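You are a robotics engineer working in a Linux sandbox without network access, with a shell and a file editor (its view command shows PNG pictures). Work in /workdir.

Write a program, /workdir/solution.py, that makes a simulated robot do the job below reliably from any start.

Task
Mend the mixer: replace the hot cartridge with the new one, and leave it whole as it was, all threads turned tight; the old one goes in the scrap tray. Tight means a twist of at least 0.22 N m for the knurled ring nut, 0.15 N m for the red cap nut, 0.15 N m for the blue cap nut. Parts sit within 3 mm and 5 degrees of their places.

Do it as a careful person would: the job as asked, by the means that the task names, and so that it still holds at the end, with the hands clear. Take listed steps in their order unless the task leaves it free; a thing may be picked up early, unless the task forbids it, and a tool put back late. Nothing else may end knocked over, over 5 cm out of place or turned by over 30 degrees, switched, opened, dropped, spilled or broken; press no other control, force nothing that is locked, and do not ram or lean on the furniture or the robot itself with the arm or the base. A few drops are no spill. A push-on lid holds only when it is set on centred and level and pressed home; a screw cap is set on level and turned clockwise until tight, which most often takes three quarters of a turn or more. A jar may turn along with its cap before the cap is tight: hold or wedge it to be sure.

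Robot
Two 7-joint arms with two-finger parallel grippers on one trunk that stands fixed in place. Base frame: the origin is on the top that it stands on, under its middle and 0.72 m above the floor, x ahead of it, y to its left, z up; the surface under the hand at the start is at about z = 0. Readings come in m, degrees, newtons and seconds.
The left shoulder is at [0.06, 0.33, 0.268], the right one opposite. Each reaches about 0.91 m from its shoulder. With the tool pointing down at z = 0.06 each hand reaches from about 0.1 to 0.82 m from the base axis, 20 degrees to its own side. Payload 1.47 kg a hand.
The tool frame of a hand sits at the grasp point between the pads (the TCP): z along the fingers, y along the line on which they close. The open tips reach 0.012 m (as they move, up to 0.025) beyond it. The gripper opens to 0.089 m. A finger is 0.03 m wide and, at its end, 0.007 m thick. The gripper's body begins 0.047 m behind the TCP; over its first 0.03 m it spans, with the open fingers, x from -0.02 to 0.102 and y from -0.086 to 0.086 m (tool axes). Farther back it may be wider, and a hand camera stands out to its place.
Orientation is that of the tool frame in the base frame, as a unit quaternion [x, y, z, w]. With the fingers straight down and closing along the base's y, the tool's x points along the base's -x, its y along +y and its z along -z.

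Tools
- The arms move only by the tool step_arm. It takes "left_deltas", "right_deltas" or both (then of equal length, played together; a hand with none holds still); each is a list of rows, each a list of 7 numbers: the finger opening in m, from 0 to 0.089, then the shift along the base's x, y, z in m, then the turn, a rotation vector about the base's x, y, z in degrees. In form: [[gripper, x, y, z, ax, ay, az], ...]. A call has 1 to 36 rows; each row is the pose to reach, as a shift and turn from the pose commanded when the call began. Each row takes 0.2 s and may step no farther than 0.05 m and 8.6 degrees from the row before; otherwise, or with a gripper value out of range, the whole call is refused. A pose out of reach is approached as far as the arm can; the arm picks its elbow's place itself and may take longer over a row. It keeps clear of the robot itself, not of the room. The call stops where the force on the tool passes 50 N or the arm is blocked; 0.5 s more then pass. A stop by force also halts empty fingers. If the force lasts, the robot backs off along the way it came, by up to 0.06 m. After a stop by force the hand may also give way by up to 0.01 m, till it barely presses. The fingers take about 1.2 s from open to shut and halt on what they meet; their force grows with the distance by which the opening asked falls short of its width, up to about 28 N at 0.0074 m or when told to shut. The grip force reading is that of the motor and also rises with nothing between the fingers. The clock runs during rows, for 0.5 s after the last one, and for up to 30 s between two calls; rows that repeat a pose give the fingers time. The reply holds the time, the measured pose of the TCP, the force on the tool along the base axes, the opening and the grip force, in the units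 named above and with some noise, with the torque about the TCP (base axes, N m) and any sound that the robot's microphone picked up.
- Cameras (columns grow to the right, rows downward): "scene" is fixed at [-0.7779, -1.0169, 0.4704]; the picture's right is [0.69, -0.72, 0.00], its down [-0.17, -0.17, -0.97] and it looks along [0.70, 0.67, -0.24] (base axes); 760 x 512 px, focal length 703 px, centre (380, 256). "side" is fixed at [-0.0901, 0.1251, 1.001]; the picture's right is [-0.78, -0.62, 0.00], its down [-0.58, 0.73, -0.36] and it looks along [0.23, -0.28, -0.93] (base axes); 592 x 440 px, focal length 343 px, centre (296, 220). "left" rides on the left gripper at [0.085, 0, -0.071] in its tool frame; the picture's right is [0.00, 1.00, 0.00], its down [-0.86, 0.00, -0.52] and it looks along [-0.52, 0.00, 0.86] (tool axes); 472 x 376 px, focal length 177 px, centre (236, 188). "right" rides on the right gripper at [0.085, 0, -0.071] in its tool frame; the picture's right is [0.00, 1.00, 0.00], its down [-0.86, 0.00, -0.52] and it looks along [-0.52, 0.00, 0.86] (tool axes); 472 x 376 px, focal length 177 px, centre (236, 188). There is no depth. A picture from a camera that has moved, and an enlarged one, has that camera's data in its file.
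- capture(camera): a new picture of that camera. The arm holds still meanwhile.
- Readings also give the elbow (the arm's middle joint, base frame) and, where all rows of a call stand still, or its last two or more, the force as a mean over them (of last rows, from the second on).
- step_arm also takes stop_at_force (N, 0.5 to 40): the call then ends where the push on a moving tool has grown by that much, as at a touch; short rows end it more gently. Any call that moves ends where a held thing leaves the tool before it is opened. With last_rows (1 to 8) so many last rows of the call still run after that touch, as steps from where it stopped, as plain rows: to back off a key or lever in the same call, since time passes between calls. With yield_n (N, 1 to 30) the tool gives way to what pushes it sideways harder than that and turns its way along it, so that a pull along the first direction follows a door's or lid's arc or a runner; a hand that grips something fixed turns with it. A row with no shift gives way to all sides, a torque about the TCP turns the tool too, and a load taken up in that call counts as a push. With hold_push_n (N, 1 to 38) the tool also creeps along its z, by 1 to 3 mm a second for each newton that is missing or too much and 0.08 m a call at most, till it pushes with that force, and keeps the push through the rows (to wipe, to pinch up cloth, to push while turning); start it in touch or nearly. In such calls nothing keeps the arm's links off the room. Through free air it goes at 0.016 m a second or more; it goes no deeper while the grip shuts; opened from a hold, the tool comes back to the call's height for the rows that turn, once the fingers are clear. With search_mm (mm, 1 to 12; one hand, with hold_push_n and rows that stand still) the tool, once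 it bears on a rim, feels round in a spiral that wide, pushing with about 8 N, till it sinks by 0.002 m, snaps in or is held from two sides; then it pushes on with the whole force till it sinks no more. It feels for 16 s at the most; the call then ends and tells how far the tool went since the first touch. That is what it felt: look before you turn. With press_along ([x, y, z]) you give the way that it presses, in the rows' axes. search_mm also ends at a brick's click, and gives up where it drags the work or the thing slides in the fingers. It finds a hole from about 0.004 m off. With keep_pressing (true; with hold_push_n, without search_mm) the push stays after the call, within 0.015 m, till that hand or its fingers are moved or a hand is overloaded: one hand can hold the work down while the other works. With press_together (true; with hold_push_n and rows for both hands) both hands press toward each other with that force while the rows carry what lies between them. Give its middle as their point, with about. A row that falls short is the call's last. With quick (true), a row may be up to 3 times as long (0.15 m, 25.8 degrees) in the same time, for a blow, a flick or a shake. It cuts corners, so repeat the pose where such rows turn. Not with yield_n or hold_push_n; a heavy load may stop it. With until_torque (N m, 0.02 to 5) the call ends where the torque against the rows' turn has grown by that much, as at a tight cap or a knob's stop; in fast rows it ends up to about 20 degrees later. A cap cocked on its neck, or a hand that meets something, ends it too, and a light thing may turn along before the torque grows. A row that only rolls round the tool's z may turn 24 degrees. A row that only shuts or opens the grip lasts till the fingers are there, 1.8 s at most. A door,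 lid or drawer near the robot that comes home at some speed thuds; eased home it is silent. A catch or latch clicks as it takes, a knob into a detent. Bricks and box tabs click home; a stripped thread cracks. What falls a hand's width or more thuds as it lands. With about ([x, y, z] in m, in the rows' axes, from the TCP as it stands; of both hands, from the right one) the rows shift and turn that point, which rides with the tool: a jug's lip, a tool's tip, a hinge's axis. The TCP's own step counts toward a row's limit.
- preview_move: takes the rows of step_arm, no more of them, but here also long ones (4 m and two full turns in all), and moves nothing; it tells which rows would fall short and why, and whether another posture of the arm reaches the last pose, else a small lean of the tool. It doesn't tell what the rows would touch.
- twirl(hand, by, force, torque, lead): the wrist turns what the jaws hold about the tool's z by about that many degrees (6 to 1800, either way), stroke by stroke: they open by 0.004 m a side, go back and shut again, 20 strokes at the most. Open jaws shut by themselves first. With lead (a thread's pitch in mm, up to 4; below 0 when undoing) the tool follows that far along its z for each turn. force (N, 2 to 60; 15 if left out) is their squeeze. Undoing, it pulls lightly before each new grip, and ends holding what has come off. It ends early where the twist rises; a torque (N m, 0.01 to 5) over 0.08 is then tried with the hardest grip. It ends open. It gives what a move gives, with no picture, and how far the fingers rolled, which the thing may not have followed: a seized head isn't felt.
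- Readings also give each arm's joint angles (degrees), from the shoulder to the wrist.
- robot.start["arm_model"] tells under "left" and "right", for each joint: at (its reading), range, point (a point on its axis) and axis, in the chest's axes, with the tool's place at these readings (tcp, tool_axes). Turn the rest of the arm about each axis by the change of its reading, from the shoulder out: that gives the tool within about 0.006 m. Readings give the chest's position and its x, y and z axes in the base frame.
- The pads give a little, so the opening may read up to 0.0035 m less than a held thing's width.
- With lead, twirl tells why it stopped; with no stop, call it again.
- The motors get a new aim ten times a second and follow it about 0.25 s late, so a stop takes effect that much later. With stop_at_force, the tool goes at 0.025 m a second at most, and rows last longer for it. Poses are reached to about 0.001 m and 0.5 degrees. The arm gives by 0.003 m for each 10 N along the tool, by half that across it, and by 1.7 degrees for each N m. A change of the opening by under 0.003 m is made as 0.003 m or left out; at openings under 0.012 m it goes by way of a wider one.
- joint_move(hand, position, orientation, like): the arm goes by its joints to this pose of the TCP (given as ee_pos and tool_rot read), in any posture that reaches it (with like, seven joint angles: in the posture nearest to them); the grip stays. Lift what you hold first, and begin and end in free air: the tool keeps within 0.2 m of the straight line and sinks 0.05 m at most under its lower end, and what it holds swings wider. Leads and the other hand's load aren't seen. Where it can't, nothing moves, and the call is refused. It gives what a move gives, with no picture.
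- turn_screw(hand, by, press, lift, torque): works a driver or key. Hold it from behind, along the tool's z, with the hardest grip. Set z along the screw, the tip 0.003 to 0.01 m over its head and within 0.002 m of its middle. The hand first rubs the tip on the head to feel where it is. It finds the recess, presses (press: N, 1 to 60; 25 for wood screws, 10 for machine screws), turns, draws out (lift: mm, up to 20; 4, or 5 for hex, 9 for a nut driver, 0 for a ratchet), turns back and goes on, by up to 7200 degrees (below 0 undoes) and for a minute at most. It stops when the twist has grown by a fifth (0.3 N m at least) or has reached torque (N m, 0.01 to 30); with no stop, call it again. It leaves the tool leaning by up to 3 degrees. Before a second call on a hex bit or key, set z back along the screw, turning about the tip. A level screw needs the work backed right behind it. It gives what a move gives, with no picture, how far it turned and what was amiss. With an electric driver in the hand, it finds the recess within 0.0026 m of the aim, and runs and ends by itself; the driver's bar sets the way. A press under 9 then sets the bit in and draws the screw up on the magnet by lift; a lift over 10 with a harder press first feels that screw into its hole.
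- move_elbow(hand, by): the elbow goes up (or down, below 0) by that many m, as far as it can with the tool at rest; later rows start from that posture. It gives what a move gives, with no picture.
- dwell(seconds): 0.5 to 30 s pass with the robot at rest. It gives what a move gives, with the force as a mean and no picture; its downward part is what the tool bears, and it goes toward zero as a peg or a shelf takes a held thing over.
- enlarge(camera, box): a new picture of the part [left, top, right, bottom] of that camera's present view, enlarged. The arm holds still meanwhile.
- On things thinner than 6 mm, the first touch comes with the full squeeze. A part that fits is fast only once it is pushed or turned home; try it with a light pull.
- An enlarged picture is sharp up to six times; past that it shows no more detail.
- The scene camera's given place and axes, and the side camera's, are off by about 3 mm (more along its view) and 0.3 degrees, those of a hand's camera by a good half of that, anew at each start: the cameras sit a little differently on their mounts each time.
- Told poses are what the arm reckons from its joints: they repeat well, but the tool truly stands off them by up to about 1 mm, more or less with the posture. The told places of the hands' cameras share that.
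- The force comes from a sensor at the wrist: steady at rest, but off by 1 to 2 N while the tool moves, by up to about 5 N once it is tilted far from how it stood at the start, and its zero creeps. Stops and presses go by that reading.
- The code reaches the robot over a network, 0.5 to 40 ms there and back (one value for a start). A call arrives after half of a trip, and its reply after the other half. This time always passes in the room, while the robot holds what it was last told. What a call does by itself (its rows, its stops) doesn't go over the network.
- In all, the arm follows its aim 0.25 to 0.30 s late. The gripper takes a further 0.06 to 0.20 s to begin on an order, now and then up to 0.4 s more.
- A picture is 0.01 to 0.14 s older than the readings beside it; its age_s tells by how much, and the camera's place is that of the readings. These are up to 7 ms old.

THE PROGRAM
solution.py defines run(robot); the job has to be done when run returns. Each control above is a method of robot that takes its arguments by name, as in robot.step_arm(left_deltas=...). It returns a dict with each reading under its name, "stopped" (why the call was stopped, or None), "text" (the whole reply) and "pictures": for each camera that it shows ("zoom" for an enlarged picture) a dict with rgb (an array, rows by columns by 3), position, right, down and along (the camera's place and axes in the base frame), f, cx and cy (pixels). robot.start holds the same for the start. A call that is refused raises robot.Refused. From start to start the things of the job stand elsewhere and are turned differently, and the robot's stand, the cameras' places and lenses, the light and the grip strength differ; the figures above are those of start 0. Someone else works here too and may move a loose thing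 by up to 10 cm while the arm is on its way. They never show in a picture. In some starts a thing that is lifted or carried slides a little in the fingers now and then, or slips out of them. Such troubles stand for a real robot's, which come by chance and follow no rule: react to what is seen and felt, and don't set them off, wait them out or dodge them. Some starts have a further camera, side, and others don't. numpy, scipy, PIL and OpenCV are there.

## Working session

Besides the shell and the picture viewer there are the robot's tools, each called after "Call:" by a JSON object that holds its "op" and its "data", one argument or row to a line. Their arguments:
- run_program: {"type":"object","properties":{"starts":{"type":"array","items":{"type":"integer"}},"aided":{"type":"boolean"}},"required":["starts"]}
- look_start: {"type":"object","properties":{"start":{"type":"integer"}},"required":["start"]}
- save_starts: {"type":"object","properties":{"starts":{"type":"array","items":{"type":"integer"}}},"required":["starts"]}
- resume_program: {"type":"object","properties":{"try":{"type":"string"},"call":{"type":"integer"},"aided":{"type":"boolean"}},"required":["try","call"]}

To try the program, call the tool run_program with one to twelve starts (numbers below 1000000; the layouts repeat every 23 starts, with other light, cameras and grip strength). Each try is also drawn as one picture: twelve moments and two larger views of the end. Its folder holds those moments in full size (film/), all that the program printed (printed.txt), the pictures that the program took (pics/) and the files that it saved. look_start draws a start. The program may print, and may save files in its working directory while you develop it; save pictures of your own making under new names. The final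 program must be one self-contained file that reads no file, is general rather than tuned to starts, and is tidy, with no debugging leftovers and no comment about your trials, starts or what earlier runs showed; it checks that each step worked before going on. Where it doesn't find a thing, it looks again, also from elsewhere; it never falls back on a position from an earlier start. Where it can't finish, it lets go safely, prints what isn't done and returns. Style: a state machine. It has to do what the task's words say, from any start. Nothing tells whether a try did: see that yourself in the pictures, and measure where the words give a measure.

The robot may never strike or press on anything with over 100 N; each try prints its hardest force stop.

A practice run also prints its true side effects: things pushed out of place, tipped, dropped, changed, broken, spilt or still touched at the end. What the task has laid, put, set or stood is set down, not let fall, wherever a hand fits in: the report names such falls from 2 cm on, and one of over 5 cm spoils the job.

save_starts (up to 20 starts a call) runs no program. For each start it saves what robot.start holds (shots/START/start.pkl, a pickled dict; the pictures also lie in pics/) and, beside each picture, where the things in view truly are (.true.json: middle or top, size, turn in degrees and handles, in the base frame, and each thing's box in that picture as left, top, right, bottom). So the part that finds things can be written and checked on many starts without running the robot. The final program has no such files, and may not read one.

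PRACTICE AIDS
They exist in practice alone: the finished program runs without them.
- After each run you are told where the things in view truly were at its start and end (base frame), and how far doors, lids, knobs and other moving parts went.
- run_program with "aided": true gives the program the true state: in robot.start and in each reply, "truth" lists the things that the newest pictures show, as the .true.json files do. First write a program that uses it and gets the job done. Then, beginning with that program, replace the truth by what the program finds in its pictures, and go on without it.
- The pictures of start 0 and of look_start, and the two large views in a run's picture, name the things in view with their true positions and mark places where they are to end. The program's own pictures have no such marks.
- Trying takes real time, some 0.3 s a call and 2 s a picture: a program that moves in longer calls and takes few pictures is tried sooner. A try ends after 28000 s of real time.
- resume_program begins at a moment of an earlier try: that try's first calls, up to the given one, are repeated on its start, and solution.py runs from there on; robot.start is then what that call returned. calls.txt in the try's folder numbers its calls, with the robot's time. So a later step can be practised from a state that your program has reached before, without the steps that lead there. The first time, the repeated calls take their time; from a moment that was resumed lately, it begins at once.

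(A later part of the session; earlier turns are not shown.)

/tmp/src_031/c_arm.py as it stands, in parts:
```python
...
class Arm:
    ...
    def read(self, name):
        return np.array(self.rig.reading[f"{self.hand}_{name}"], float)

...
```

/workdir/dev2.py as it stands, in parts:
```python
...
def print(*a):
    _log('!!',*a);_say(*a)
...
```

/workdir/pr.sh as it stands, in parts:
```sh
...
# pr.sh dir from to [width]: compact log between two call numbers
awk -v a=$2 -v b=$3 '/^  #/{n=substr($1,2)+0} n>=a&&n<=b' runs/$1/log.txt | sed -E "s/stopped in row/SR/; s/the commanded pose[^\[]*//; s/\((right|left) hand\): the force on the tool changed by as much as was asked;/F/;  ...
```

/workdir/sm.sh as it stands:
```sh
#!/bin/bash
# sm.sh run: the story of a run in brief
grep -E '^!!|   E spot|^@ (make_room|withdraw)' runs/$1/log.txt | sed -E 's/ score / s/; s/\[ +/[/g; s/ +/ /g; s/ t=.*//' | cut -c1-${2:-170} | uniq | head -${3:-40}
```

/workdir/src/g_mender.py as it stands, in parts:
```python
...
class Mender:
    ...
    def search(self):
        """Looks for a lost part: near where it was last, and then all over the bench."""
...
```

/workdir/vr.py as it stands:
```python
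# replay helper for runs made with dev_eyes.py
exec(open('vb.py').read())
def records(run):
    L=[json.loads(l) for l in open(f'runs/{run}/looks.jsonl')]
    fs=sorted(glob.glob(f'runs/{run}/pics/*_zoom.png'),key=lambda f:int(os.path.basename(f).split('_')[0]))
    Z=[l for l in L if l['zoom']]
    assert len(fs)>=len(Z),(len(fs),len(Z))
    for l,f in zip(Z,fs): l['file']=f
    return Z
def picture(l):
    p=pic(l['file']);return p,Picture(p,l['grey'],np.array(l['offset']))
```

Call:
{"op": "run_program", "data": {
  "starts": [93,97,100,101,102,103,104,105,107,110,111,115],
  "aided": true
}}

```text
start 93: the program ran to its end; ended at 888 s after 401 calls; force stops 0; side effects: none; picture: runs/032_start93/film.png
truly, at the start (base frame, m): new cartridge middle [0.082, -0.02, 0.047], turned 99.0 degrees; chrome shroud middle [0.065, -0.075, 0.062], turned -90.0 degrees; tap lever middle [0.043, -0.075, 0.089], turned -90.0 degrees; chrome shroud middle [0.065, -0.225, 0.062], turned -90.0 degrees; tap lever middle [0.043, -0.225, 0.089], turned -90.0 degrees; red cap nut middle [0.065, -0.075, 0.106], turned -90.0 degrees; blue cap nut middle [0.065, -0.225, 0.106], turned -90.0 degrees; scrap top [0.235, -0.45, 0.004], turned -90.0 degrees; leaflet middle [0.414, -0.081, 0.133], turned -73.0 degrees; scrap tray middle [0.235, -0.45, 0.015], turned -90.0 degrees
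truly, at the end (base frame, m): new cartridge middle [0.065, -0.075, 0.069], turned -47.0 degrees; chrome shroud middle [0.065, -0.076, 0.062], turned -110.0 degrees; tap lever middle [0.043, -0.075, 0.089], turned 89.0 degrees; chrome shroud middle [0.065, -0.225, 0.062], turned -90.0 degrees; tap lever middle [0.043, -0.225, 0.089], turned -90.0 degrees; red cap nut middle [0.065, -0.075, 0.106], turned 160.0 degrees; blue cap nut middle [0.065, -0.225, 0.106], turned -90.0 degrees; hot cartridge middle [0.24, -0.457, 0.014], turned -165.0 degrees; scrap top [0.235, -0.45, 0.004], turned -90.0 degrees
LIFT_OFF: the ring nut slipped from the fingers
FIT: the lever slipped from the fingers
The mixer is mended.

start 97: the program ran to its end; ended at 1104 s after 585 calls; force stops 0; side effects: none; picture: runs/032_start97/film.png
truly, at the start (base frame, m): new cartridge middle [0.127, 0.038, 0.039], turned -157.0 degrees; chrome shroud middle [0.065, -0.075, 0.062], turned -90.0 degrees; tap lever middle [0.043, -0.075, 0.089], turned -90.0 degrees; chrome shroud middle [0.065, -0.225, 0.062], turned -90.0 degrees; tap lever middle [0.043, -0.225, 0.089], turned -90.0 degrees; red cap nut middle [0.065, -0.075, 0.106], turned -90.0 degrees; blue cap nut middle [0.065, -0.225, 0.106], turned -90.0 degrees; scrap top [0.235, -0.45, 0.004], turned -90.0 degrees; leaflet middle [0.372, -0.143, 0.133], turned -88.0 degrees; scrap tray middle [0.235, -0.45, 0.015], turned -90.0 degrees
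truly, at the end (base frame, m): new cartridge middle [0.065, -0.075, 0.069], turned -92.0 degrees; chrome shroud middle [0.064, -0.076, 0.062], turned -133.0 degrees; tap lever middle [0.043, -0.075, 0.089], turned -90.0 degrees; chrome shroud middle [0.065, -0.225, 0.062], turned -90.0 degrees; tap lever middle [0.043, -0.225, 0.089], turned -90.0 degrees; red cap nut middle [0.065, -0.075, 0.106], turned -175.0 degrees; blue cap nut middle [0.065, -0.225, 0.106], turned -90.0 degrees; hot cartridge middle [0.238, -0.455, 0.014], turned -167.0 degrees; scrap top [0.235, -0.45, 0.004], turned -90.0 degrees
LIFT_OFF: the lever slipped from the fingers
LIFT_OFF: the shroud slipped from the fingers
FIT: the new cartridge slipped from the fingers
MAKE_ROOM: neither hand gets at the new cartridge
MAKE_ROOM: neither hand gets at the new cartridge
MAKE_ROOM: neither hand gets at the new cartridge
MAKE_ROOM: neither hand gets at the new cartridge
SET_DOWN: the new cartridge slipped from the fingers
FIT: the shroud slipped from the fingers
The mixer is mended.

start 100: the program ran to its end; ended at 984 s after 469 calls; force stops 0; side effects: none; picture: runs/032_start100/film.png
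truly, at the start (base frame, m): new cartridge middle [0.268, 0.102, 0.039], turned 133.0 degrees; chrome shroud middle [0.065, 0.225, 0.062], turned -90.0 degrees; tap lever middle [0.043, 0.225, 0.089], turned -90.0 degrees; chrome shroud middle [0.065, 0.075, 0.062], turned -90.0 degrees; tap lever middle [0.043, 0.075, 0.089], turned -90.0 degrees; red cap nut middle [0.065, 0.225, 0.106], turned -90.0 degrees; blue cap nut middle [0.065, 0.075, 0.106], turned -90.0 degrees; scrap top [0.235, -0.15, 0.004], turned -90.0 degrees; leaflet middle [0.407, 0.272, 0.133], turned -93.0 degrees; scrap tray middle [0.235, -0.15, 0.015], turned -90.0 degrees
truly, at the end (base frame, m): new cartridge middle [0.065, 0.225, 0.069], turned 138.0 degrees; chrome shroud middle [0.065, 0.226, 0.062], turned -161.0 degrees; tap lever middle [0.043, 0.226, 0.089], turned -91.0 degrees; chrome shroud middle [0.065, 0.075, 0.062], turned -90.0 degrees; tap lever middle [0.043, 0.075, 0.089], turned -90.0 degrees; red cap nut middle [0.065, 0.225, 0.106], turned 62.0 degrees; blue cap nut middle [0.065, 0.075, 0.106], turned -90.0 degrees; hot cartridge middle [0.241, -0.154, 0.014], turned -150.0 degrees; scrap top [0.235, -0.15, 0.004], turned -90.0 degrees; scrap tray middle [0.235, -0.15, 0.015], turned -90.0 degrees
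SET_DOWN: the red cap nut slipped from the fingers
LIFT_OFF: the old cartridge slipped from the fingers
The mixer is mended.

start 101: the program ran to its end; ended at 1161 s after 576 calls; force stops 0; side effects: none; picture: runs/032_start101/film.png
truly, at the start (base frame, m): new cartridge middle [0.178, 0.217, 0.01], turned -10.0 degrees; chrome shroud middle [0.065, 0.225, 0.062], turned -90.0 degrees; tap lever middle [0.043, 0.225, 0.089], turned -90.0 degrees; chrome shroud middle [0.065, 0.075, 0.062], turned -90.0 degrees; tap lever middle [0.043, 0.075, 0.089], turned -90.0 degrees; red cap nut middle [0.065, 0.225, 0.106], turned -90.0 degrees; blue cap nut middle [0.065, 0.075, 0.106], turned -90.0 degrees; scrap top [0.235, -0.15, 0.004], turned -90.0 degrees; leaflet middle [0.411, 0.045, 0.133], turned -90.0 degrees; scrap tray middle [0.235, -0.15, 0.015], turned -90.0 degrees
truly, at the end (base frame, m): new cartridge middle [0.065, 0.225, 0.069], turned 14.0 degrees; chrome shroud middle [0.065, 0.226, 0.062], turned -85.0 degrees; tap lever middle [0.044, 0.225, 0.089], turned -89.0 degrees; chrome shroud middle [0.065, 0.075, 0.062], turned -90.0 degrees; tap lever middle [0.043, 0.075, 0.089], turned -90.0 degrees; red cap nut middle [0.065, 0.225, 0.106], turned 108.0 degrees; blue cap nut middle [0.065, 0.075, 0.106], turned -90.0 degrees; hot cartridge middle [0.24, -0.153, 0.014], turned -150.0 degrees; scrap top [0.235, -0.15, 0.004], turned -90.0 degrees; scrap tray middle [0.235, -0.15, 0.015], turned -90.0 degrees
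PICK_UP: the fingers met something on their way to the new cartridge
PICK_UP: the fingers met something on their way to the new cartridge
PICK_UP: the fingers met something on their way to the new cartridge
LIFT_OFF: the old cartridge slipped from the fingers
PICK_UP: the ring nut is not where it was seen
PICK_UP: the ring nut is not to be seen
The mixer is mended.

start 102: the program ran to its end; ended at 995 s after 463 calls; force stops 0; side effects: mx worn was dropped, not set down; picture: runs/032_start102/film.png
truly, at the start (base frame, m): new cartridge middle [0.197, 0.255, 0.039], turned -117.0 degrees; chrome shroud middle [0.065, 0.225, 0.062], turned -90.0 degrees; tap lever middle [0.043, 0.225, 0.089], turned -90.0 degrees; chrome shroud middle [0.065, 0.075, 0.062], turned -90.0 degrees; tap lever middle [0.043, 0.075, 0.089], turned -90.0 degrees; red cap nut middle [0.065, 0.225, 0.106], turned -90.0 degrees; blue cap nut middle [0.065, 0.075, 0.106], turned -90.0 degrees; scrap top [0.235, -0.15, 0.004], turned -90.0 degrees; leaflet middle [0.361, 0.187, 0.133], turned -89.0 degrees
truly, at the end (base frame, m): new cartridge middle [0.065, 0.225, 0.069], turned 139.0 degrees; chrome shroud middle [0.066, 0.225, 0.062], turned -90.0 degrees; tap lever middle [0.043, 0.224, 0.089], turned -89.0 degrees; chrome shroud middle [0.065, 0.075, 0.062], turned -90.0 degrees; tap lever middle [0.043, 0.075, 0.089], turned -90.0 degrees; red cap nut middle [0.065, 0.225, 0.106], turned -54.0 degrees; blue cap nut middle [0.065, 0.075, 0.106], turned -90.0 degrees; hot cartridge middle [0.253, -0.161, 0.014], turned -149.0 degrees; scrap top [0.235, -0.152, 0.004], turned -91.0 degrees; scrap tray middle [0.235, -0.152, 0.015], turned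 -91.0 degrees
SET_DOWN: the red cap nut slipped from the fingers
LIFT_OFF: the ring nut slipped from the fingers
SCRAP: the old cartridge slipped from the fingers
The mixer is mended.

start 103: the program ran to its end; ended at 1243 s after 665 calls; force stops 0; side effects: none; picture: runs/032_start103/film.png
truly, at the start (base frame, m): new cartridge middle [0.24, 0.289, 0.039], turned 108.0 degrees; chrome shroud middle [0.065, 0.225, 0.062], turned -90.0 degrees; tap lever middle [0.043, 0.225, 0.089], turned -90.0 degrees; chrome shroud middle [0.065, 0.075, 0.062], turned -90.0 degrees; tap lever middle [0.043, 0.075, 0.089], turned -90.0 degrees; red cap nut middle [0.065, 0.225, 0.106], turned -90.0 degrees; blue cap nut middle [0.065, 0.075, 0.106], turned -90.0 degrees; scrap top [0.235, -0.15, 0.004], turned -90.0 degrees; leaflet middle [0.414, 0.142, 0.133], turned -88.0 degrees; scrap tray middle [0.235, -0.15, 0.015], turned -90.0 degrees
truly, at the end (base frame, m): new cartridge middle [0.065, 0.225, 0.069], turned 101.0 degrees; chrome shroud middle [0.065, 0.226, 0.062], turned -90.0 degrees; tap lever middle [0.043, 0.225, 0.089], turned -90.0 degrees; chrome shroud middle [0.065, 0.075, 0.062], turned -90.0 degrees; tap lever middle [0.043, 0.075, 0.089], turned -90.0 degrees; red cap nut middle [0.065, 0.225, 0.106], turned -166.0 degrees; blue cap nut middle [0.065, 0.075, 0.106], turned -90.0 degrees; hot cartridge middle [0.241, -0.153, 0.014], turned -150.0 degrees; scrap top [0.235, -0.15, 0.004], turned -90.0 degrees; scrap tray middle [0.235, -0.15, 0.015], turned -90.0 degrees
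PICK_UP: the new cartridge slipped from the fingers
PICK_UP: the ring nut slipped from the fingers
PICK_UP: the lever is not to be seen
FIT: the lever slipped from the fingers
LIFT_OFF: the fingers did not close on the lever
PICK_UP: the lever slipped from the fingers
PICK_UP: the lever slipped from the fingers
FIT: the red cap nut slipped from the fingers
TIGHTEN: the fingers did not close on the red cap nut
PICK_UP: the red cap nut slipped from the fingers
PICK_UP: the fingers met something on their way to the red cap nut
PICK_UP: the fingers met something on their way to the red cap nut
SET_DOWN: the red cap nut slipped from the fingers
The mixer is mended.

start 104: the program ran to its end; ended at 991 s after 469 calls; force stops 0; side effects: none; picture: runs/032_start104/film.png
truly, at the start (base frame, m): new cartridge middle [0.197, 0.272, 0.039], turned 80.0 degrees; chrome shroud middle [0.065, 0.225, 0.062], turned -90.0 degrees; tap lever middle [0.043, 0.225, 0.089], turned -90.0 degrees; chrome shroud middle [0.065, 0.075, 0.062], turned -90.0 degrees; tap lever middle [0.043, 0.075, 0.089], turned -90.0 degrees; red cap nut middle [0.065, 0.225, 0.106], turned -90.0 degrees; blue cap nut middle [0.065, 0.075, 0.106], turned -90.0 degrees; scrap top [0.235, -0.15, 0.004], turned -90.0 degrees; leaflet middle [0.378, 0.242, 0.133], turned -104.0 degrees; scrap tray middle [0.235, -0.15, 0.015], turned -90.0 degrees
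truly, at the end (base frame, m): new cartridge middle [0.065, 0.225, 0.069], turned 6.0 degrees; chrome shroud middle [0.065, 0.226, 0.062], turned -135.0 degrees; tap lever middle [0.043, 0.225, 0.089], turned -91.0 degrees; chrome shroud middle [0.065, 0.075, 0.062], turned -90.0 degrees; tap lever middle [0.043, 0.075, 0.089], turned -90.0 degrees; red cap nut middle [0.065, 0.225, 0.106], turned 55.0 degrees; blue cap nut middle [0.065, 0.075, 0.106], turned -90.0 degrees; hot cartridge middle [0.237, -0.154, 0.014], turned -151.0 degrees; scrap top [0.235, -0.15, 0.004], turned -90.0 degrees; scrap tray middle [0.235, -0.15, 0.015], turned -90.0 degrees
PICK_UP: the fingers did not close on the red cap nut
PICK_UP: the red cap nut is not to be seen
The mixer is mended.

start 105: the program ran to its end; ended at 288 s after 153 calls; force stops 0; side effects: none; picture: runs/032_start105/film.png
truly, at the start (base frame, m): new cartridge middle [0.204, 0.319, 0.039], turned 93.0 degrees; chrome shroud middle [0.065, 0.225, 0.062], turned -90.0 degrees; tap lever middle [0.043, 0.225, 0.089], turned -90.0 degrees; chrome shroud middle [0.065, 0.075, 0.062], turned -90.0 degrees; tap lever middle [0.043, 0.075, 0.089], turned -90.0 degrees; red cap nut middle [0.065, 0.225, 0.106], turned -90.0 degrees; blue cap nut middle [0.065, 0.075, 0.106], turned -90.0 degrees; scrap top [0.235, -0.15, 0.004], turned -90.0 degrees; leaflet middle [0.42, 0.212, 0.133], turned -93.0 degrees; scrap tray middle [0.235, -0.15, 0.015], turned -90.0 degrees
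truly, at the end (base frame, m): new cartridge middle [0.204, 0.319, 0.039], turned 93.0 degrees; chrome shroud middle [0.065, 0.225, 0.062], turned -90.0 degrees; tap lever middle [0.043, 0.225, 0.089], turned -90.0 degrees; chrome shroud middle [0.065, 0.075, 0.062], turned -90.0 degrees; tap lever middle [0.043, 0.075, 0.089], turned -90.0 degrees; red cap nut middle [0.065, 0.225, 0.11], turned -85.0 degrees; blue cap nut middle [0.065, 0.075, 0.106], turned -90.0 degrees; scrap top [0.235, -0.15, 0.004], turned -90.0 degrees; scrap tray middle [0.235, -0.15, 0.015], turned -90.0 degrees
LIFT_OFF: the red cap nut slipped from the fingers
LIFT_OFF: the red cap nut slipped from the fingers
LIFT_OFF: the red cap nut slipped from the fingers
LIFT_OFF: the red cap nut slipped from the fingers
LIFT_OFF: the red cap nut slipped from the fingers
LIFT_OFF: the red cap nut slipped from the fingers
LIFT_OFF: the red cap nut slipped from the fingers
LIFT_OFF: the red cap nut slipped from the fingers
LIFT_OFF: the red cap nut slipped from the fingers
Not done: take off the red cap nut, which is on the valve.
Not done: take off the lever, which is on the valve.
Not done: take off the shroud, which is on the valve.
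Not done: take off the ring nut, which is screwed on the valve.
Not done: scrap the old cartridge, which is on the valve.
Not done: fit the new cartridge, which is on the bench.
Not done: fit the ring nut, which is screwed on the valve.
Not done: fit the shroud, which is on the valve.
Not done: fit the lever, which is on the valve.
Not done: straighten the lever, which is on the valve.
Not done: fit the red cap nut, which is on the valve.
Not done: straighten the lever, which is on the valve.

start 107: the program ran to its end; ended at 1059 s after 558 calls; force stops 0; side effects: mx cap hot on the floor; picture: runs/032_start107/film.png
truly, at the start (base frame, m): new cartridge middle [0.168, 0.09, 0.039], turned 26.0 degrees; chrome shroud middle [0.065, -0.075, 0.062], turned -90.0 degrees; tap lever middle [0.043, -0.075, 0.089], turned -90.0 degrees; chrome shroud middle [0.065, -0.225, 0.062], turned -90.0 degrees; tap lever middle [0.043, -0.225, 0.089], turned -90.0 degrees; red cap nut middle [0.065, -0.075, 0.106], turned -90.0 degrees; blue cap nut middle [0.065, -0.225, 0.106], turned -90.0 degrees; scrap top [0.235, -0.45, 0.004], turned -90.0 degrees; leaflet middle [0.422, -0.043, 0.133], turned -73.0 degrees; scrap tray middle [0.235, -0.45, 0.015], turned -90.0 degrees
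truly, at the end (base frame, m): new cartridge middle [0.065, -0.075, 0.069], turned -116.0 degrees; chrome shroud middle [0.065, -0.076, 0.062], turned -109.0 degrees; tap lever middle [0.043, -0.075, 0.089], turned -90.0 degrees; chrome shroud middle [0.065, -0.225, 0.062], turned -90.0 degrees; tap lever middle [0.043, -0.225, 0.089], turned -90.0 degrees; red cap nut middle [-0.62, 0.315, -0.709], turned -174.0 degrees; blue cap nut middle [0.065, -0.225, 0.106], turned -90.0 degrees; hot cartridge middle [0.237, -0.454, 0.014], turned -166.0 degrees; scrap top [0.235, -0.45, 0.004], turned -90.0 degrees; leaflet middle [0.422, -0.043, 0.133], turned -73.0 degrees; scrap tray middle [0.235, -0.45, 0.015], turned -90.0 degrees
LIFT_OFF: the red cap nut slipped from the fingers
SET_DOWN: the lever slipped from the fingers
LIFT_OFF: the old cartridge slipped from the fingers
FIT: the red cap nut slipped from the fingers
TIGHTEN: the fingers did not close on the red cap nut
PICK_UP: the fingers did not close on the red cap nut
FIT: the red cap nut slipped from the fingers
PICK_UP: the fingers did not close on the red cap nut
PICK_UP: the fingers did not close on the red cap nut
SET_DOWN: the red cap nut slipped from the fingers
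PICK_UP: the red cap nut is not to be seen
MAKE_ROOM: neither hand gets at the red cap nut
Not done: fit the red cap nut, which is lost from sight.
Not done: straighten the lever, which is on the valve.

start 110: the program ran to its end; ended at 1064 s after 602 calls; force stops 0; side effects: none; picture: runs/032_start110/film.png
truly, at the start (base frame, m): new cartridge middle [0.172, 0.378, 0.01], turned -88.0 degrees; chrome shroud middle [0.065, 0.225, 0.062], turned -90.0 degrees; tap lever middle [0.043, 0.225, 0.089], turned -90.0 degrees; chrome shroud middle [0.065, 0.075, 0.062], turned -90.0 degrees; tap lever middle [0.043, 0.075, 0.089], turned -90.0 degrees; red cap nut middle [0.065, 0.225, 0.106], turned -90.0 degrees; blue cap nut middle [0.065, 0.075, 0.106], turned -90.0 degrees; scrap top [0.235, -0.15, 0.004], turned -90.0 degrees; leaflet middle [0.389, 0.265, 0.133], turned -103.0 degrees; scrap tray middle [0.235, -0.15, 0.015], turned -90.0 degrees
truly, at the end (base frame, m): new cartridge middle [0.065, 0.224, 0.069], turned -67.0 degrees; chrome shroud middle [0.103, -0.022, 0.018], turned -116.0 degrees; tap lever middle [0.184, 0.335, 0.009], turned -129.0 degrees; chrome shroud middle [0.065, 0.075, 0.062], turned -90.0 degrees; tap lever middle [0.043, 0.075, 0.089], turned -90.0 degrees; knurled ring nut middle [0.197, -0.075, 0.013], turned 58.0 degrees; red cap nut middle [0.266, 0.3, 0.008], turned 136.0 degrees; blue cap nut middle [0.065, 0.075, 0.106], turned -90.0 degrees; hot cartridge middle [0.24, -0.155, 0.014], turned -148.0 degrees; scrap top [0.23, -0.163, 0.004], turned -84.0 degrees; scrap tray middle [0.23, -0.163, 0.015], turned -84.0 degrees
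LIFT_OFF: the shroud slipped from the fingers
SET_DOWN: the shroud slipped from the fingers
SET_DOWN: the ring nut slipped from the fingers
FIT: the ring nut slipped from the fingers
FIT: the ring nut slipped from the fingers
PICK_UP: the ring nut slipped from the fingers
SET_DOWN: the ring nut slipped from the fingers
SET_DOWN: the ring nut slipped from the fingers
SET_DOWN: the ring nut slipped from the fingers
SET_DOWN: the ring nut slipped from the fingers
PICK_UP: the ring nut is not where it was seen
FIT: the ring nut slipped from the fingers
Not done: fit the ring nut, which is lost from sight.
Not done: fit the shroud, which is on the bench.
Not done: fit the lever, which is on the bench.
Not done: straighten the lever, which is on the bench.
Not done: fit the red cap nut, which is on the bench.
Not done: straighten the lever, which is on the bench.

start 111: the program ran to its end; ended at 1234 s after 612 calls; force stops 0; side effects: none; picture: runs/032_start111/film.png
truly, at the start (base frame, m): new cartridge middle [0.174, 0.416, 0.01], turned 90.0 degrees; chrome shroud middle [0.065, 0.225, 0.062], turned -90.0 degrees; tap lever middle [0.043, 0.225, 0.089], turned -90.0 degrees; chrome shroud middle [0.065, 0.075, 0.062], turned -90.0 degrees; tap lever middle [0.043, 0.075, 0.089], turned -90.0 degrees; red cap nut middle [0.065, 0.225, 0.106], turned -90.0 degrees; blue cap nut middle [0.065, 0.075, 0.106], turned -90.0 degrees; scrap top [0.235, -0.15, 0.004], turned -90.0 degrees; leaflet middle [0.418, 0.263, 0.133], turned -105.0 degrees
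truly, at the end (base frame, m): new cartridge middle [0.065, 0.225, 0.069], turned -96.0 degrees; chrome shroud middle [0.066, 0.225, 0.062], turned 46.0 degrees; tap lever middle [0.043, 0.225, 0.089], turned -90.0 degrees; chrome shroud middle [0.065, 0.075, 0.062], turned -90.0 degrees; tap lever middle [0.043, 0.075, 0.089], turned -90.0 degrees; red cap nut middle [0.065, 0.225, 0.106], turned 107.0 degrees; blue cap nut middle [0.065, 0.075, 0.106], turned -90.0 degrees; hot cartridge middle [0.241, -0.155, 0.014], turned -150.0 degrees; scrap top [0.235, -0.15, 0.004], turned -90.0 degrees; scrap tray middle [0.235, -0.15, 0.015], turned -90.0 degrees
PICK_UP: the new cartridge is not where it was seen
SET_DOWN: the new cartridge slipped from the fingers
SET_DOWN: the shroud slipped from the fingers
The mixer is mended.

start 115: the program ran to its end; ended at 959 s after 561 calls; force stops 0; side effects: none; picture: runs/032_start115/film.png
truly, at the start (base frame, m): new cartridge middle [0.063, 0.123, 0.039], turned 151.0 degrees; chrome shroud middle [0.065, -0.075, 0.062], turned -90.0 degrees; tap lever middle [0.043, -0.075, 0.089], turned -90.0 degrees; chrome shroud middle [0.065, -0.225, 0.062], turned -90.0 degrees; tap lever middle [0.043, -0.225, 0.089], turned -90.0 degrees; red cap nut middle [0.065, -0.075, 0.106], turned -90.0 degrees; blue cap nut middle [0.065, -0.225, 0.106], turned -90.0 degrees; scrap top [0.235, -0.45, 0.004], turned -90.0 degrees; leaflet middle [0.388, -0.09, 0.133], turned -96.0 degrees; scrap tray middle [0.235, -0.45, 0.015], turned -90.0 degrees
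truly, at the end (base frame, m): new cartridge middle [0.066, -0.076, 0.069], turned -97.0 degrees; chrome shroud middle [0.219, 0.354, 0.018], turned 109.0 degrees; tap lever middle [0.329, 0.201, 0.009], turned -30.0 degrees; chrome shroud middle [0.065, -0.225, 0.062], turned -90.0 degrees; tap lever middle [0.043, -0.225, 0.089], turned -90.0 degrees; knurled ring nut middle [0.395, 0.249, 0.013], turned -173.0 degrees; red cap nut middle [0.22, 0.02, 0.008], turned -60.0 degrees; blue cap nut middle [0.065, -0.225, 0.106], turned -90.0 degrees; hot cartridge middle [0.238, -0.452, 0.014], turned -165.0 degrees; scrap top [0.235, -0.45, 0.004], turned -90.0 degrees
SET_DOWN: the new cartridge slipped from the fingers
MAKE_ROOM: neither hand gets at the new cartridge
PICK_UP: the new cartridge slipped from the fingers
PICK_UP: the new cartridge slipped from the fingers
SET_DOWN: the shroud slipped from the fingers
FIT: the ring nut slipped from the fingers
SET_DOWN: the ring nut slipped from the fingers
FIT: the ring nut slipped from the fingers
TIGHTEN: the fingers did not close on the ring nut
PICK_UP: the ring nut slipped from the fingers
PICK_UP: the ring nut is not where it was seen
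PICK_UP: the ring nut is not where it was seen
PICK_UP: the ring nut is not where it was seen
SET_DOWN: the ring nut slipped from the fingers
Not done: fit the ring nut, which is lost from sight.
Not done: fit the shroud, which is on the bench.
Not done: fit the lever, which is on the bench.
Not done: straighten the lever, which is on the bench.
Not done: fit the red cap nut, which is on the bench.
Not done: straighten the lever, which is on the bench.
```

```bash
cd /workdir; grep -c DROP runs/032*/log.txt | tr '\n' ' ' | sed 's#runs/032_start##g; s#/log.txt##g'; echo; sed -n '/@ lift_off/,$p' runs/032_start105/log.txt | sed -E "s/stopped in row/SR/; s/the commanded pose[^\[]*//; s/\((right|left) hand\): the force on the tool changed by as much as was asked;/F/; s/\['(stops so far|head pan)[^]]*\]//; s/ q=\[[^]]*\]//;s/ +/ /g" | cut -c1-150 | head -36; ./sm.sh 032_start93
```

```text
100:2 101:1 102:3 103:7 104:0 105:0 107:6 110:7 111:2 115:7 93:1 97:5 
@ lift_off red cap nut call 68 t=162.4 cpu=15
 #69 step_7 r t=165.7 p=[0.0717, 0.2178, 0.1336] F=[-0.9, -2.1, 2.7] Mz=0.06 o=0.0228 g=28.2 
 #70 step_4 r t=167.4 p=[0.0719, 0.2175, 0.1349] F=[-0.6, -1.3, -1.1] Mz=0.08 o=0.0216 g=28.2 {'stop_a': 6} SR 4 F 
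 #71 step_1 r t=168.6 p=[0.0726, 0.2189, 0.1349] F=[0.4, 0.7, 0.5] Mz=0.05 o=0.0332 g=0.1 
@ unscrew red cap nut call 71 t=168.6 cpu=15
 #72 step_7 r t=171.6 p=[0.0668, 0.217, 0.1291] F=[-0.5, 0.3, 0.6] Mz=0.05 o=0.0232 g=28.0 
 #73 step_9 r t=174.0 p=[0.0734, 0.2224, 0.1292] F=[-2.8, -1.6, 0.3] Mz=0.03 o=0.0228 g=28.0 
 #74 step_11 r t=178.2 p=[0.0669, 0.2167, 0.1291] F=[-0.8, -0.3, 1.1] Mz=0.03 o=0.024 g=27.9 
 #75 step_9 r t=180.6 p=[0.0735, 0.2225, 0.1294] F=[-2.4, -3.3, 1.1] Mz=0.06 o=0.024 g=27.7 
 #76 step_11 r t=185.2 p=[0.067, 0.2164, 0.1296] F=[-1.4, 0.3, 1.3] Mz=0.04 o=0.0232 g=28.1 
 #77 step_9 r t=187.6 p=[0.0739, 0.2222, 0.1296] F=[-4.3, -1.2, 3.0] Mz=0.03 o=0.0232 g=28.3 
@ lift_off red cap nut call 77 t=187.6 cpu=15
 #78 step_7 r t=191.3 p=[0.0714, 0.2178, 0.1341] F=[-0.6, -3.3, 3.5] Mz=0.04 o=0.0228 g=28.1 
 #79 step_4 r t=192.7 p=[0.072, 0.2176, 0.1356] F=[-0.6, -1.9, -4.7] Mz=0.06 o=0.022 g=27.7 {'stop_a': 6} 
 #80 step_3 r t=193.6 p=[0.0729, 0.2195, 0.1446] F=[0.0, 1.0, 0.4] Mz=0.04 o=0.0 g=21.0 SR 3 (right hand): the held thing left the tool; 
!! LIFT_OFF: the red cap nut slipped from the fingers
@ recover red cap nut call 80 t=193.6 cpu=15
 #81 step_1 r t=195.2 p=[0.0727, 0.2191, 0.1442] F=[0.1, 0.9, 0.2] Mz=0.04 o=0.038 g=0.1 
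 #82 step_2 r t=196.3 p=[0.0723, 0.2195, 0.1598] F=[0.1, 0.3, 0.7] Mz=0.01 o=0.038 g=0.1 
 #83 step_2 r t=197.3 p=[0.0734, 0.2194, 0.1748] F=[0.1, 0.4, 0.2] Mz=0.02 o=0.038 g=0.1 
@ lift_off red cap nut call 83 t=197.3 cpu=15
 #84 step_1 r t=198.1 p=[0.0732, 0.2193, 0.1745] F=[0.1, 0.5, 0.2] Mz=0.02 o=0.038 g=0.1 
 #85 joint r t=200.1 p=[0.0722, 0.2173, 0.1566] F=[0.2, 0.7, 0.5] Mz=0.03 o=0.038 g=0.0 
 #86 step_7 r t=202.1 p=[0.0722, 0.2173, 0.1327] F=[-0.1, 0.5, 0.3] Mz=0.02 o=0.038 g=0.0 {'stop_a': 5} 
 #87 step_4 r t=204.0 p=[0.072, 0.2172, 0.1339] F=[0.1, -1.4, 3.0] Mz=0.0 o=0.0228 g=28.0 
 #88 step_3 r t=205.2 p=[0.0724, 0.2166, 0.1352] F=[1.6, 1.4, -5.6] Mz=0.01 o=0.0216 g=27.7 
 #89 step_3 r t=206.2 p=[0.0717, 0.2192, 0.1445] F=[0.0, 0.5, 0.3] Mz=0.01 o=0.0 g=22.4 SR 3 (right hand): the held thing left the tool; 
!! LIFT_OFF: the red cap nut slipped from the fingers
@ recover red cap nut call 89 t=206.2 cpu=15
 #90 step_1 r t=207.6 p=[0.0717, 0.2192, 0.1445] F=[0.0, 0.3, 0.7] Mz=0.01 o=0.038 g=0.1 
 #91 step_2 r t=208.6 p=[0.0717, 0.2191, 0.1591] F=[0.2, 0.5, 0.2] Mz=0.03 o=0.038 g=0.1 
@ lift_off red cap nut call 91 t=208.6 cpu=15
 #92 step_1 r t=209.4 p=[0.0716, 0.2193, 0.1594] F=[0.1, 0.5, 0.3] Mz=0.02 o=0.038 g=0.0 
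 #93 joint r t=210.2 p=[0.0717, 0.2173, 0.1576] F=[0.5, 0.6, 0.8] Mz=0.04 o=0.038 g=0.0 
 #94 step_7 r t=212.2 p=[0.0718, 0.2173, 0.1331] F=[0.0, 0.5, 0.4] Mz=0.02 o=0.038 g=0.0 {'stop_a': 5} 
 #95 step_4 r t=214.1 p=[0.0719, 0.2172, 0.1344] F=[0.3, -0.9, 3.1] Mz=0.03 o=0.0224 g=27.8 
 E spot new cartridge [0.0822 -0.0205 0.008 ] x0.0 z[0. 0. 1.] s0.59 TRUE [0.082, -0.02, 0.047] yaw 99.0 tilt 0 err [0.2 -0.5 0. ]
 E spot new cartridge [0.0817 -0.0202 0.008 ] x0.0 z[0. 0. 1.] s0.60 TRUE [0.082, -0.02, 0.047] yaw 99.0 tilt 0 err [-0.3 -0.2 0. ]
!! DROP ring nut at [0.0661 -0.0794 0.1272] stride 0.008
!! LIFT_OFF: the ring nut slipped from the fingers
!! FIT: the lever slipped from the fingers
 E spot lever [0.1312 -0.2808 0.008 ] x0.0 z[0. 0. 1.] s0.53 TRUE [0.043, -0.225, 0.089] yaw -90.0 tilt 0 err [110.2 -55.8 -72. ]
 E spot lever [0.2759 -0.1573 0. ] x-20.2 z[0. 0. 1.] s0.64 TRUE [0.296, -0.166, 0.009] yaw -110.0 tilt 180 err [0.6 1.1 -0. ]
@ withdraw call 399
!! The mixer is mended.
```

```bash
cd /workdir && f() { sed -E "s/stopped in row/SR/; s/the commanded pose[^\[]*//; s/\((right|left) hand\): the force on the tool changed by as much as was asked;/F/; s/\['(stops so far|head pan)[^]]*\]//; s/ q=\[[^]]*\]//;s/ +/ /g;s/ t=[0-9.]*//" | cut -c1-${1:-140}; }; sed -n '/E mixer/,/@ lift_off/p' runs/032_start105/log.txt | f | awk 'NR<34 || NR>50'; echo; sed -n '/E mixer/,/@ set_down red/p' runs/032_start104/log.txt | f | grep -E 'axis|E ' ;  sed -n '/@ lift_off red/,/@ set_down red/p' runs/032_start104/log.txt | f | head
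```

```text
 E mixer red cap nut [0.0649 0.2248 0. ] x0.0 z[0. 0. 1.] score 0.81 TRUE [0.065, 0.225, 0.106] yaw -90.0 tilt 0 err [-1. 1.5 -8. ]
@ gauge red cap nut call 25 cpu=13
 #26 step_1 r p=[0.0212, 0.1527, 0.2429] F=[0.2, 0.4, 0.4] Mz=0.0 o=0.0368 g=0.1 
 #27 joint r p=[0.0683, 0.1782, 0.1857] F=[0.0, 0.3, 0.0] Mz=0.01 o=0.0368 g=0.0 
 #28 joint r p=[0.0718, 0.2169, 0.1563] F=[0.1, 0.3, 0.6] Mz=0.03 o=0.0368 g=0.0 
 #29 step_7 r p=[0.0716, 0.2167, 0.1324] F=[0.6, 0.3, 0.5] Mz=0.04 o=0.0368 g=0.0 {'stop_a': 5} 
 #30 step_7 r p=[0.0746, 0.2217, 0.129] F=[0.0, 3.9, 0.5] Mz=0.05 o=0.0228 g=28.6 
 #31 step_11 r p=[0.0673, 0.2154, 0.1293] F=[1.9, 1.0, 0.7] Mz=0.12 o=0.0232 g=27.5 
 axis [0.0655 0.2251 0.098 ] Reach(tilt=24, low=np.float64(280.0), high=np.float64(340.0))
 #32 step_1 r p=[0.0665, 0.2151, 0.1289] F=[0.4, 1.0, 0.6] Mz=0.03 o=0.0332 g=0.1 
 #33 step_2 r p=[0.0667, 0.2151, 0.1563] F=[0.6, 0.6, 0.4] Mz=0.04 o=0.0332 g=0.0 
 E correct None score 0.81 
@ unscrew red cap nut call 33 cpu=15
 #34 step_1 r p=[0.067, 0.2144, 0.1567] F=[0.5, 0.6, 0.8] Mz=0.04 o=0.0372 g=0.0 
 #35 joint r p=[0.0723, 0.2173, 0.1566] F=[0.3, 0.8, 0.4] Mz=0.06 o=0.0372 g=0.1 
 #36 step_7 r p=[0.072, 0.2171, 0.1324] F=[0.4, 0.6, 0.7] Mz=0.04 o=0.0372 g=0.1 {'stop_a': 5} 
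 #37 step_7 r p=[0.0755, 0.2217, 0.1291] F=[0.6, -1.4, 0.7] Mz=0.08 o=0.0228 g=27.7 
 #38 step_11 r p=[0.0675, 0.2152, 0.129] F=[1.6, 1.3, 0.6] Mz=0.06 o=0.0232 g=27.7 
 axis [0.0655 0.2253 0.098 ] Reach(tilt=24, low=np.float64(280.0), high=np.float64(340.0))
 #39 step_4 r p=[0.0673, 0.2151, 0.1288] F=[-0.6, -0.2, 1.0] Mz=0.07 o=0.0232 g=27.8 
 #40 step_9 r p=[0.0753, 0.2218, 0.1293] F=[1.5, -0.6, 0.6] Mz=0.07 o=0.0228 g=27.9 
 #41 step_11 r p=[0.0671, 0.2157, 0.1309] F=[0.1, -1.4, 3.8] Mz=0.01 o=0.0228 g=28.2 
 #42 step_9 r p=[0.0745, 0.2217, 0.1314] F=[-1.9, -3.0, 6.0] Mz=0.01 o=0.0224 g=27.4 
 #43 step_11 r p=[0.0668, 0.2153, 0.1287] F=[1.8, 1.2, 0.6] Mz=0.01 o=0.0228 g=27.3 
 #44 step_9 r p=[0.0748, 0.2218, 0.1288] F=[-1.5, 0.2, 0.2] Mz=0.05 o=0.0228 g=27.7 
 #45 step_11 r p=[0.067, 0.2161, 0.1291] F=[1.2, 1.1, 0.9] Mz=0.02 o=0.0232 g=27.8 
 #46 step_9 r p=[0.0745, 0.2219, 0.1294] F=[-1.5, 1.6, 2.7] Mz=0.02 o=0.0228 g=27.6 
 #47 step_11 r p=[0.0671, 0.2156, 0.1285] F=[0.6, 0.9, 0.9] Mz=0.04 o=0.024 g=28.6 
 #48 step_9 r p=[0.0744, 0.2222, 0.1287] F=[-1.9, 0.3, 1.0] Mz=0.05 o=0.024 g=28.5 
 #49 step_11 r p=[0.067, 0.2157, 0.1294] F=[0.2, 0.2, 0.7] Mz=0.03 o=0.0232 g=27.8 
 #50 step_9 r p=[0.0745, 0.2219, 0.1297] F=[-1.4, -1.7, 2.8] Mz=0.05 o=0.0228 g=28.1 
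 #51 step_11 r p=[0.0672, 0.2153, 0.1289] F=[0.5, 0.4, 0.5] Mz=0.06 o=0.0232 g=27.6 
 #52 step_9 r p=[0.0746, 0.2219, 0.1294] F=[-1.8, -1.1, 0.5] Mz=0.04 o=0.0228 g=28.4 

 E mixer red cap nut [0.0652 0.2241 0. ] x-0.3 z[0. 0. 1.] score 0.76 TRUE [0.065, 0.225, 0.106] yaw -90.0 tilt 0 err [ 0.9 -0.8 -8. ]
 axis [0.0667 0.2253 0.098 ] Reach(tilt=24, low=np.float64(280.0), high=np.float64(340.0))
 E correct None score 0.76 
 axis [0.0667 0.225 0.098 ] Reach(tilt=24, low=np.float64(280.0), high=np.float64(340.0))
@ lift_off red cap nut call 69 cpu=15
 #70 step_7 r p=[0.0735, 0.2167, 0.1336] F=[0.2, -2.0, 3.0] Mz=0.07 o=0.0224 g=27.7 
 #71 step_4 r p=[0.0738, 0.2162, 0.1344] F=[1.3, -2.0, 0.5] Mz=0.02 o=0.0216 g=27.6 {'stop_a': 6} SR 4 F 
 #72 step_1 r p=[0.0732, 0.2172, 0.1345] F=[1.1, -0.3, 0.9] Mz=0.05 o=0.0332 g=0.1 
@ unscrew red cap nut call 72 cpu=15
 #73 step_7 r p=[0.0685, 0.2146, 0.129] F=[0.7, -0.6, 1.4] Mz=0.05 o=0.0232 g=27.9 
 #74 step_9 r p=[0.0764, 0.2216, 0.1293] F=[-0.3, 0.7, 1.0] Mz=0.06 o=0.0232 g=28.2 
 #75 step_11 r p=[0.0685, 0.2148, 0.1291] F=[0.8, -0.4, 1.2] Mz=0.1 o=0.024 g=27.6 
 #76 step_9 r p=[0.0764, 0.2216, 0.1293] F=[-0.9, -0.3, 1.0] Mz=0.07 o=0.024 g=27.7 
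 #77 step_11 r p=[0.0683, 0.2151, 0.1292] F=[1.4, -0.3, 1.1] Mz=0.08 o=0.0232 g=28.1 
```

```bash
cd /workdir && python - <<'E'
import re,glob
for f in sorted(glob.glob('runs/03[12]*/log.txt')):
    L=open(f).read().split('\n');out={};st=None
    for l in L:
        if l.startswith('@'):
            st=l.split(' call')[0][2:]
            if st.startswith(('unscrew','tighten')): out.setdefault(st,[]).append(0)
        elif st and st.startswith(('unscrew','tighten')) and re.search(r'step_\d+ ',l): out[st][-1]+=1
    r=re.findall(r'tilt=(\d+), low=np.float64\((\d+).0\), high=np.float64\((\d+)',open(f).read())
    tw=re.findall(r'twist (\S+)',open(f).read())
    print(f[5:-8],{k[0]+k.split()[1][:3]:v for k,v in out.items()},[(a,int(c)-int(b)) for a,b,c in r[1:3]])
E
```

```text
031_start70 {'ured': [22, 4], 'urin': [24, 4, 4], 'trin': [38], 'tred': [28]} []
031_start73 {'ured': [34, 6, 6], 'urin': [40, 6, 6], 'trin': [53]} [('24', 60), ('18', 50)]
031_start74 {'ured': [22, 4], 'urin': [24, 4, 4], 'trin': [29]} [('0', 100), ('12', 90)]
031_start75 {'ured': [34, 6, 6], 'urin': [40, 6, 6], 'trin': [49], 'tred': [47]} [('24', 60), ('18', 50)]
031_start76 {'ured': [34, 6, 6], 'urin': [40, 6, 6], 'trin': [55], 'tred': [50]} [('24', 60), ('18', 50)]
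031_start78 {'ured': [34, 6, 6], 'urin': [40, 6, 6], 'trin': [59], 'tred': [44]} [('24', 60), ('18', 50)]
031_start83 {'ured': [34, 6, 6], 'urin': [40, 6, 6], 'trin': [54], 'tred': [50]} [('24', 60), ('18', 50)]
031_start84 {'ured': [22, 4], 'urin': [24, 4], 'trin': [30]} []
031_start85 {'ured': [34, 6, 6], 'urin': [40, 6, 6], 'trin': [57], 'tred': [41]} [('24', 60), ('18', 50)]
031_start87 {'ured': [34, 6, 6], 'urin': [40, 6, 6], 'trin': [52], 'tred': [44]} [('24', 60), ('18', 50)]
031_start88 {'ured': [34, 6, 6], 'urin': [40, 6, 6], 'trin': [49], 'tred': [45]} [('24', 60), ('18', 50)]
031_start92 {'ured': [22, 4], 'urin': [24, 4, 4], 'trin': [29], 'tred': [33]} [('12', 90)]
032_start100 {'ured': [38, 6, 6], 'urin': [40, 6, 6], 'trin': [53], 'tred': [54]} [('21', 55), ('18', 50)]
032_start101 {'ured': [34, 6, 6], 'urin': [40, 6, 6], 'trin': [53], 'tred': [41]} [('24', 60), ('18', 50)]
032_start102 {'ured': [34, 6, 6], 'urin': [40, 6, 6], 'trin': [49], 'tred': [47]} [('24', 60), ('18', 50)]
032_start103 {'ured': [34, 6, 6], 'urin': [40, 6, 6], 'trin': [53], 'tred': [3, 41]} [('24', 60), ('18', 50)]
032_start104 {'ured': [34, 6, 6], 'urin': [40, 6, 6], 'trin': [49], 'tred': [41]} [('24', 60), ('18', 50)]
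032_start105 {'ured': [34, 6]} [('24', 60)]
032_start107 {'ured': [22, 4], 'urin': [24, 4, 4], 'trin': [34], 'tred': [3]} [('12', 90)]
032_start110 {'ured': [34, 6, 6], 'urin': [40, 6, 6]} [('24', 60), ('18', 50)]
032_start111 {'ured': [34, 6, 6], 'urin': [40, 6, 6], 'trin': [55], 'tred': [41]} [('24', 60), ('18', 50)]
032_start115 {'ured': [22, 4], 'urin': [22, 4], 'trin': [3]} [('0', 100), ('12', 100)]
032_start93 {'ured': [22, 4], 'urin': [24, 4, 4], 'trin': [34], 'tred': [29]} [('12', 90)]
032_start97 {'ured': [22, 4], 'urin': [24, 4], 'trin': [36], 'tred': [30]} []
```

```bash
cd /workdir && python - <<'E'
exec(open('vr.py').read())
Z=records('032_start93')
sel=[l for l in Z if l['tag'] in('locate lever','still_there lever','rod_yaw lever')]
def tl(l):
    ts=[t for t in l['truth'] if t['name']=='tap lever' and abs(t['centre'][1]+.225)>.004];return ts[0]['tilt'] if ts else None
print([(l['n'],l['tag'][:3],tl(l)) for l in sel])
sel=sel[:3]+sel[-5:]
ims=[cv2.imread(l['file']) for l in sel];ims=[cv2.resize(i[60:-60,75:-75],(354,282)) for i in ims]
for im,l in zip(ims,sel): cv2.putText(im,f"{l['n']} {l['tag']} {tl(l)}",(5,20),0,.5,(0,255,255),1)
cv2.imwrite('/tmp/a.png',np.vstack([np.hstack(ims[k:k+4]) for k in (0,4)]))
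E
```

```text
[(118, 'loc', 0), (315, 'loc', 0), (318, 'sti', 0), (326, 'loc', 180), (327, 'loc', 180), (328, 'loc', 180), (329, 'loc', 180), (330, 'loc', 180), (333, 'loc', 180), (334, 'loc', 180), (335, 'loc', 180), (336, 'loc', 180), (338, 'loc', 180), (342, 'sti', 180), (355, 'rod', 180), (399, 'rod', 180)]
```

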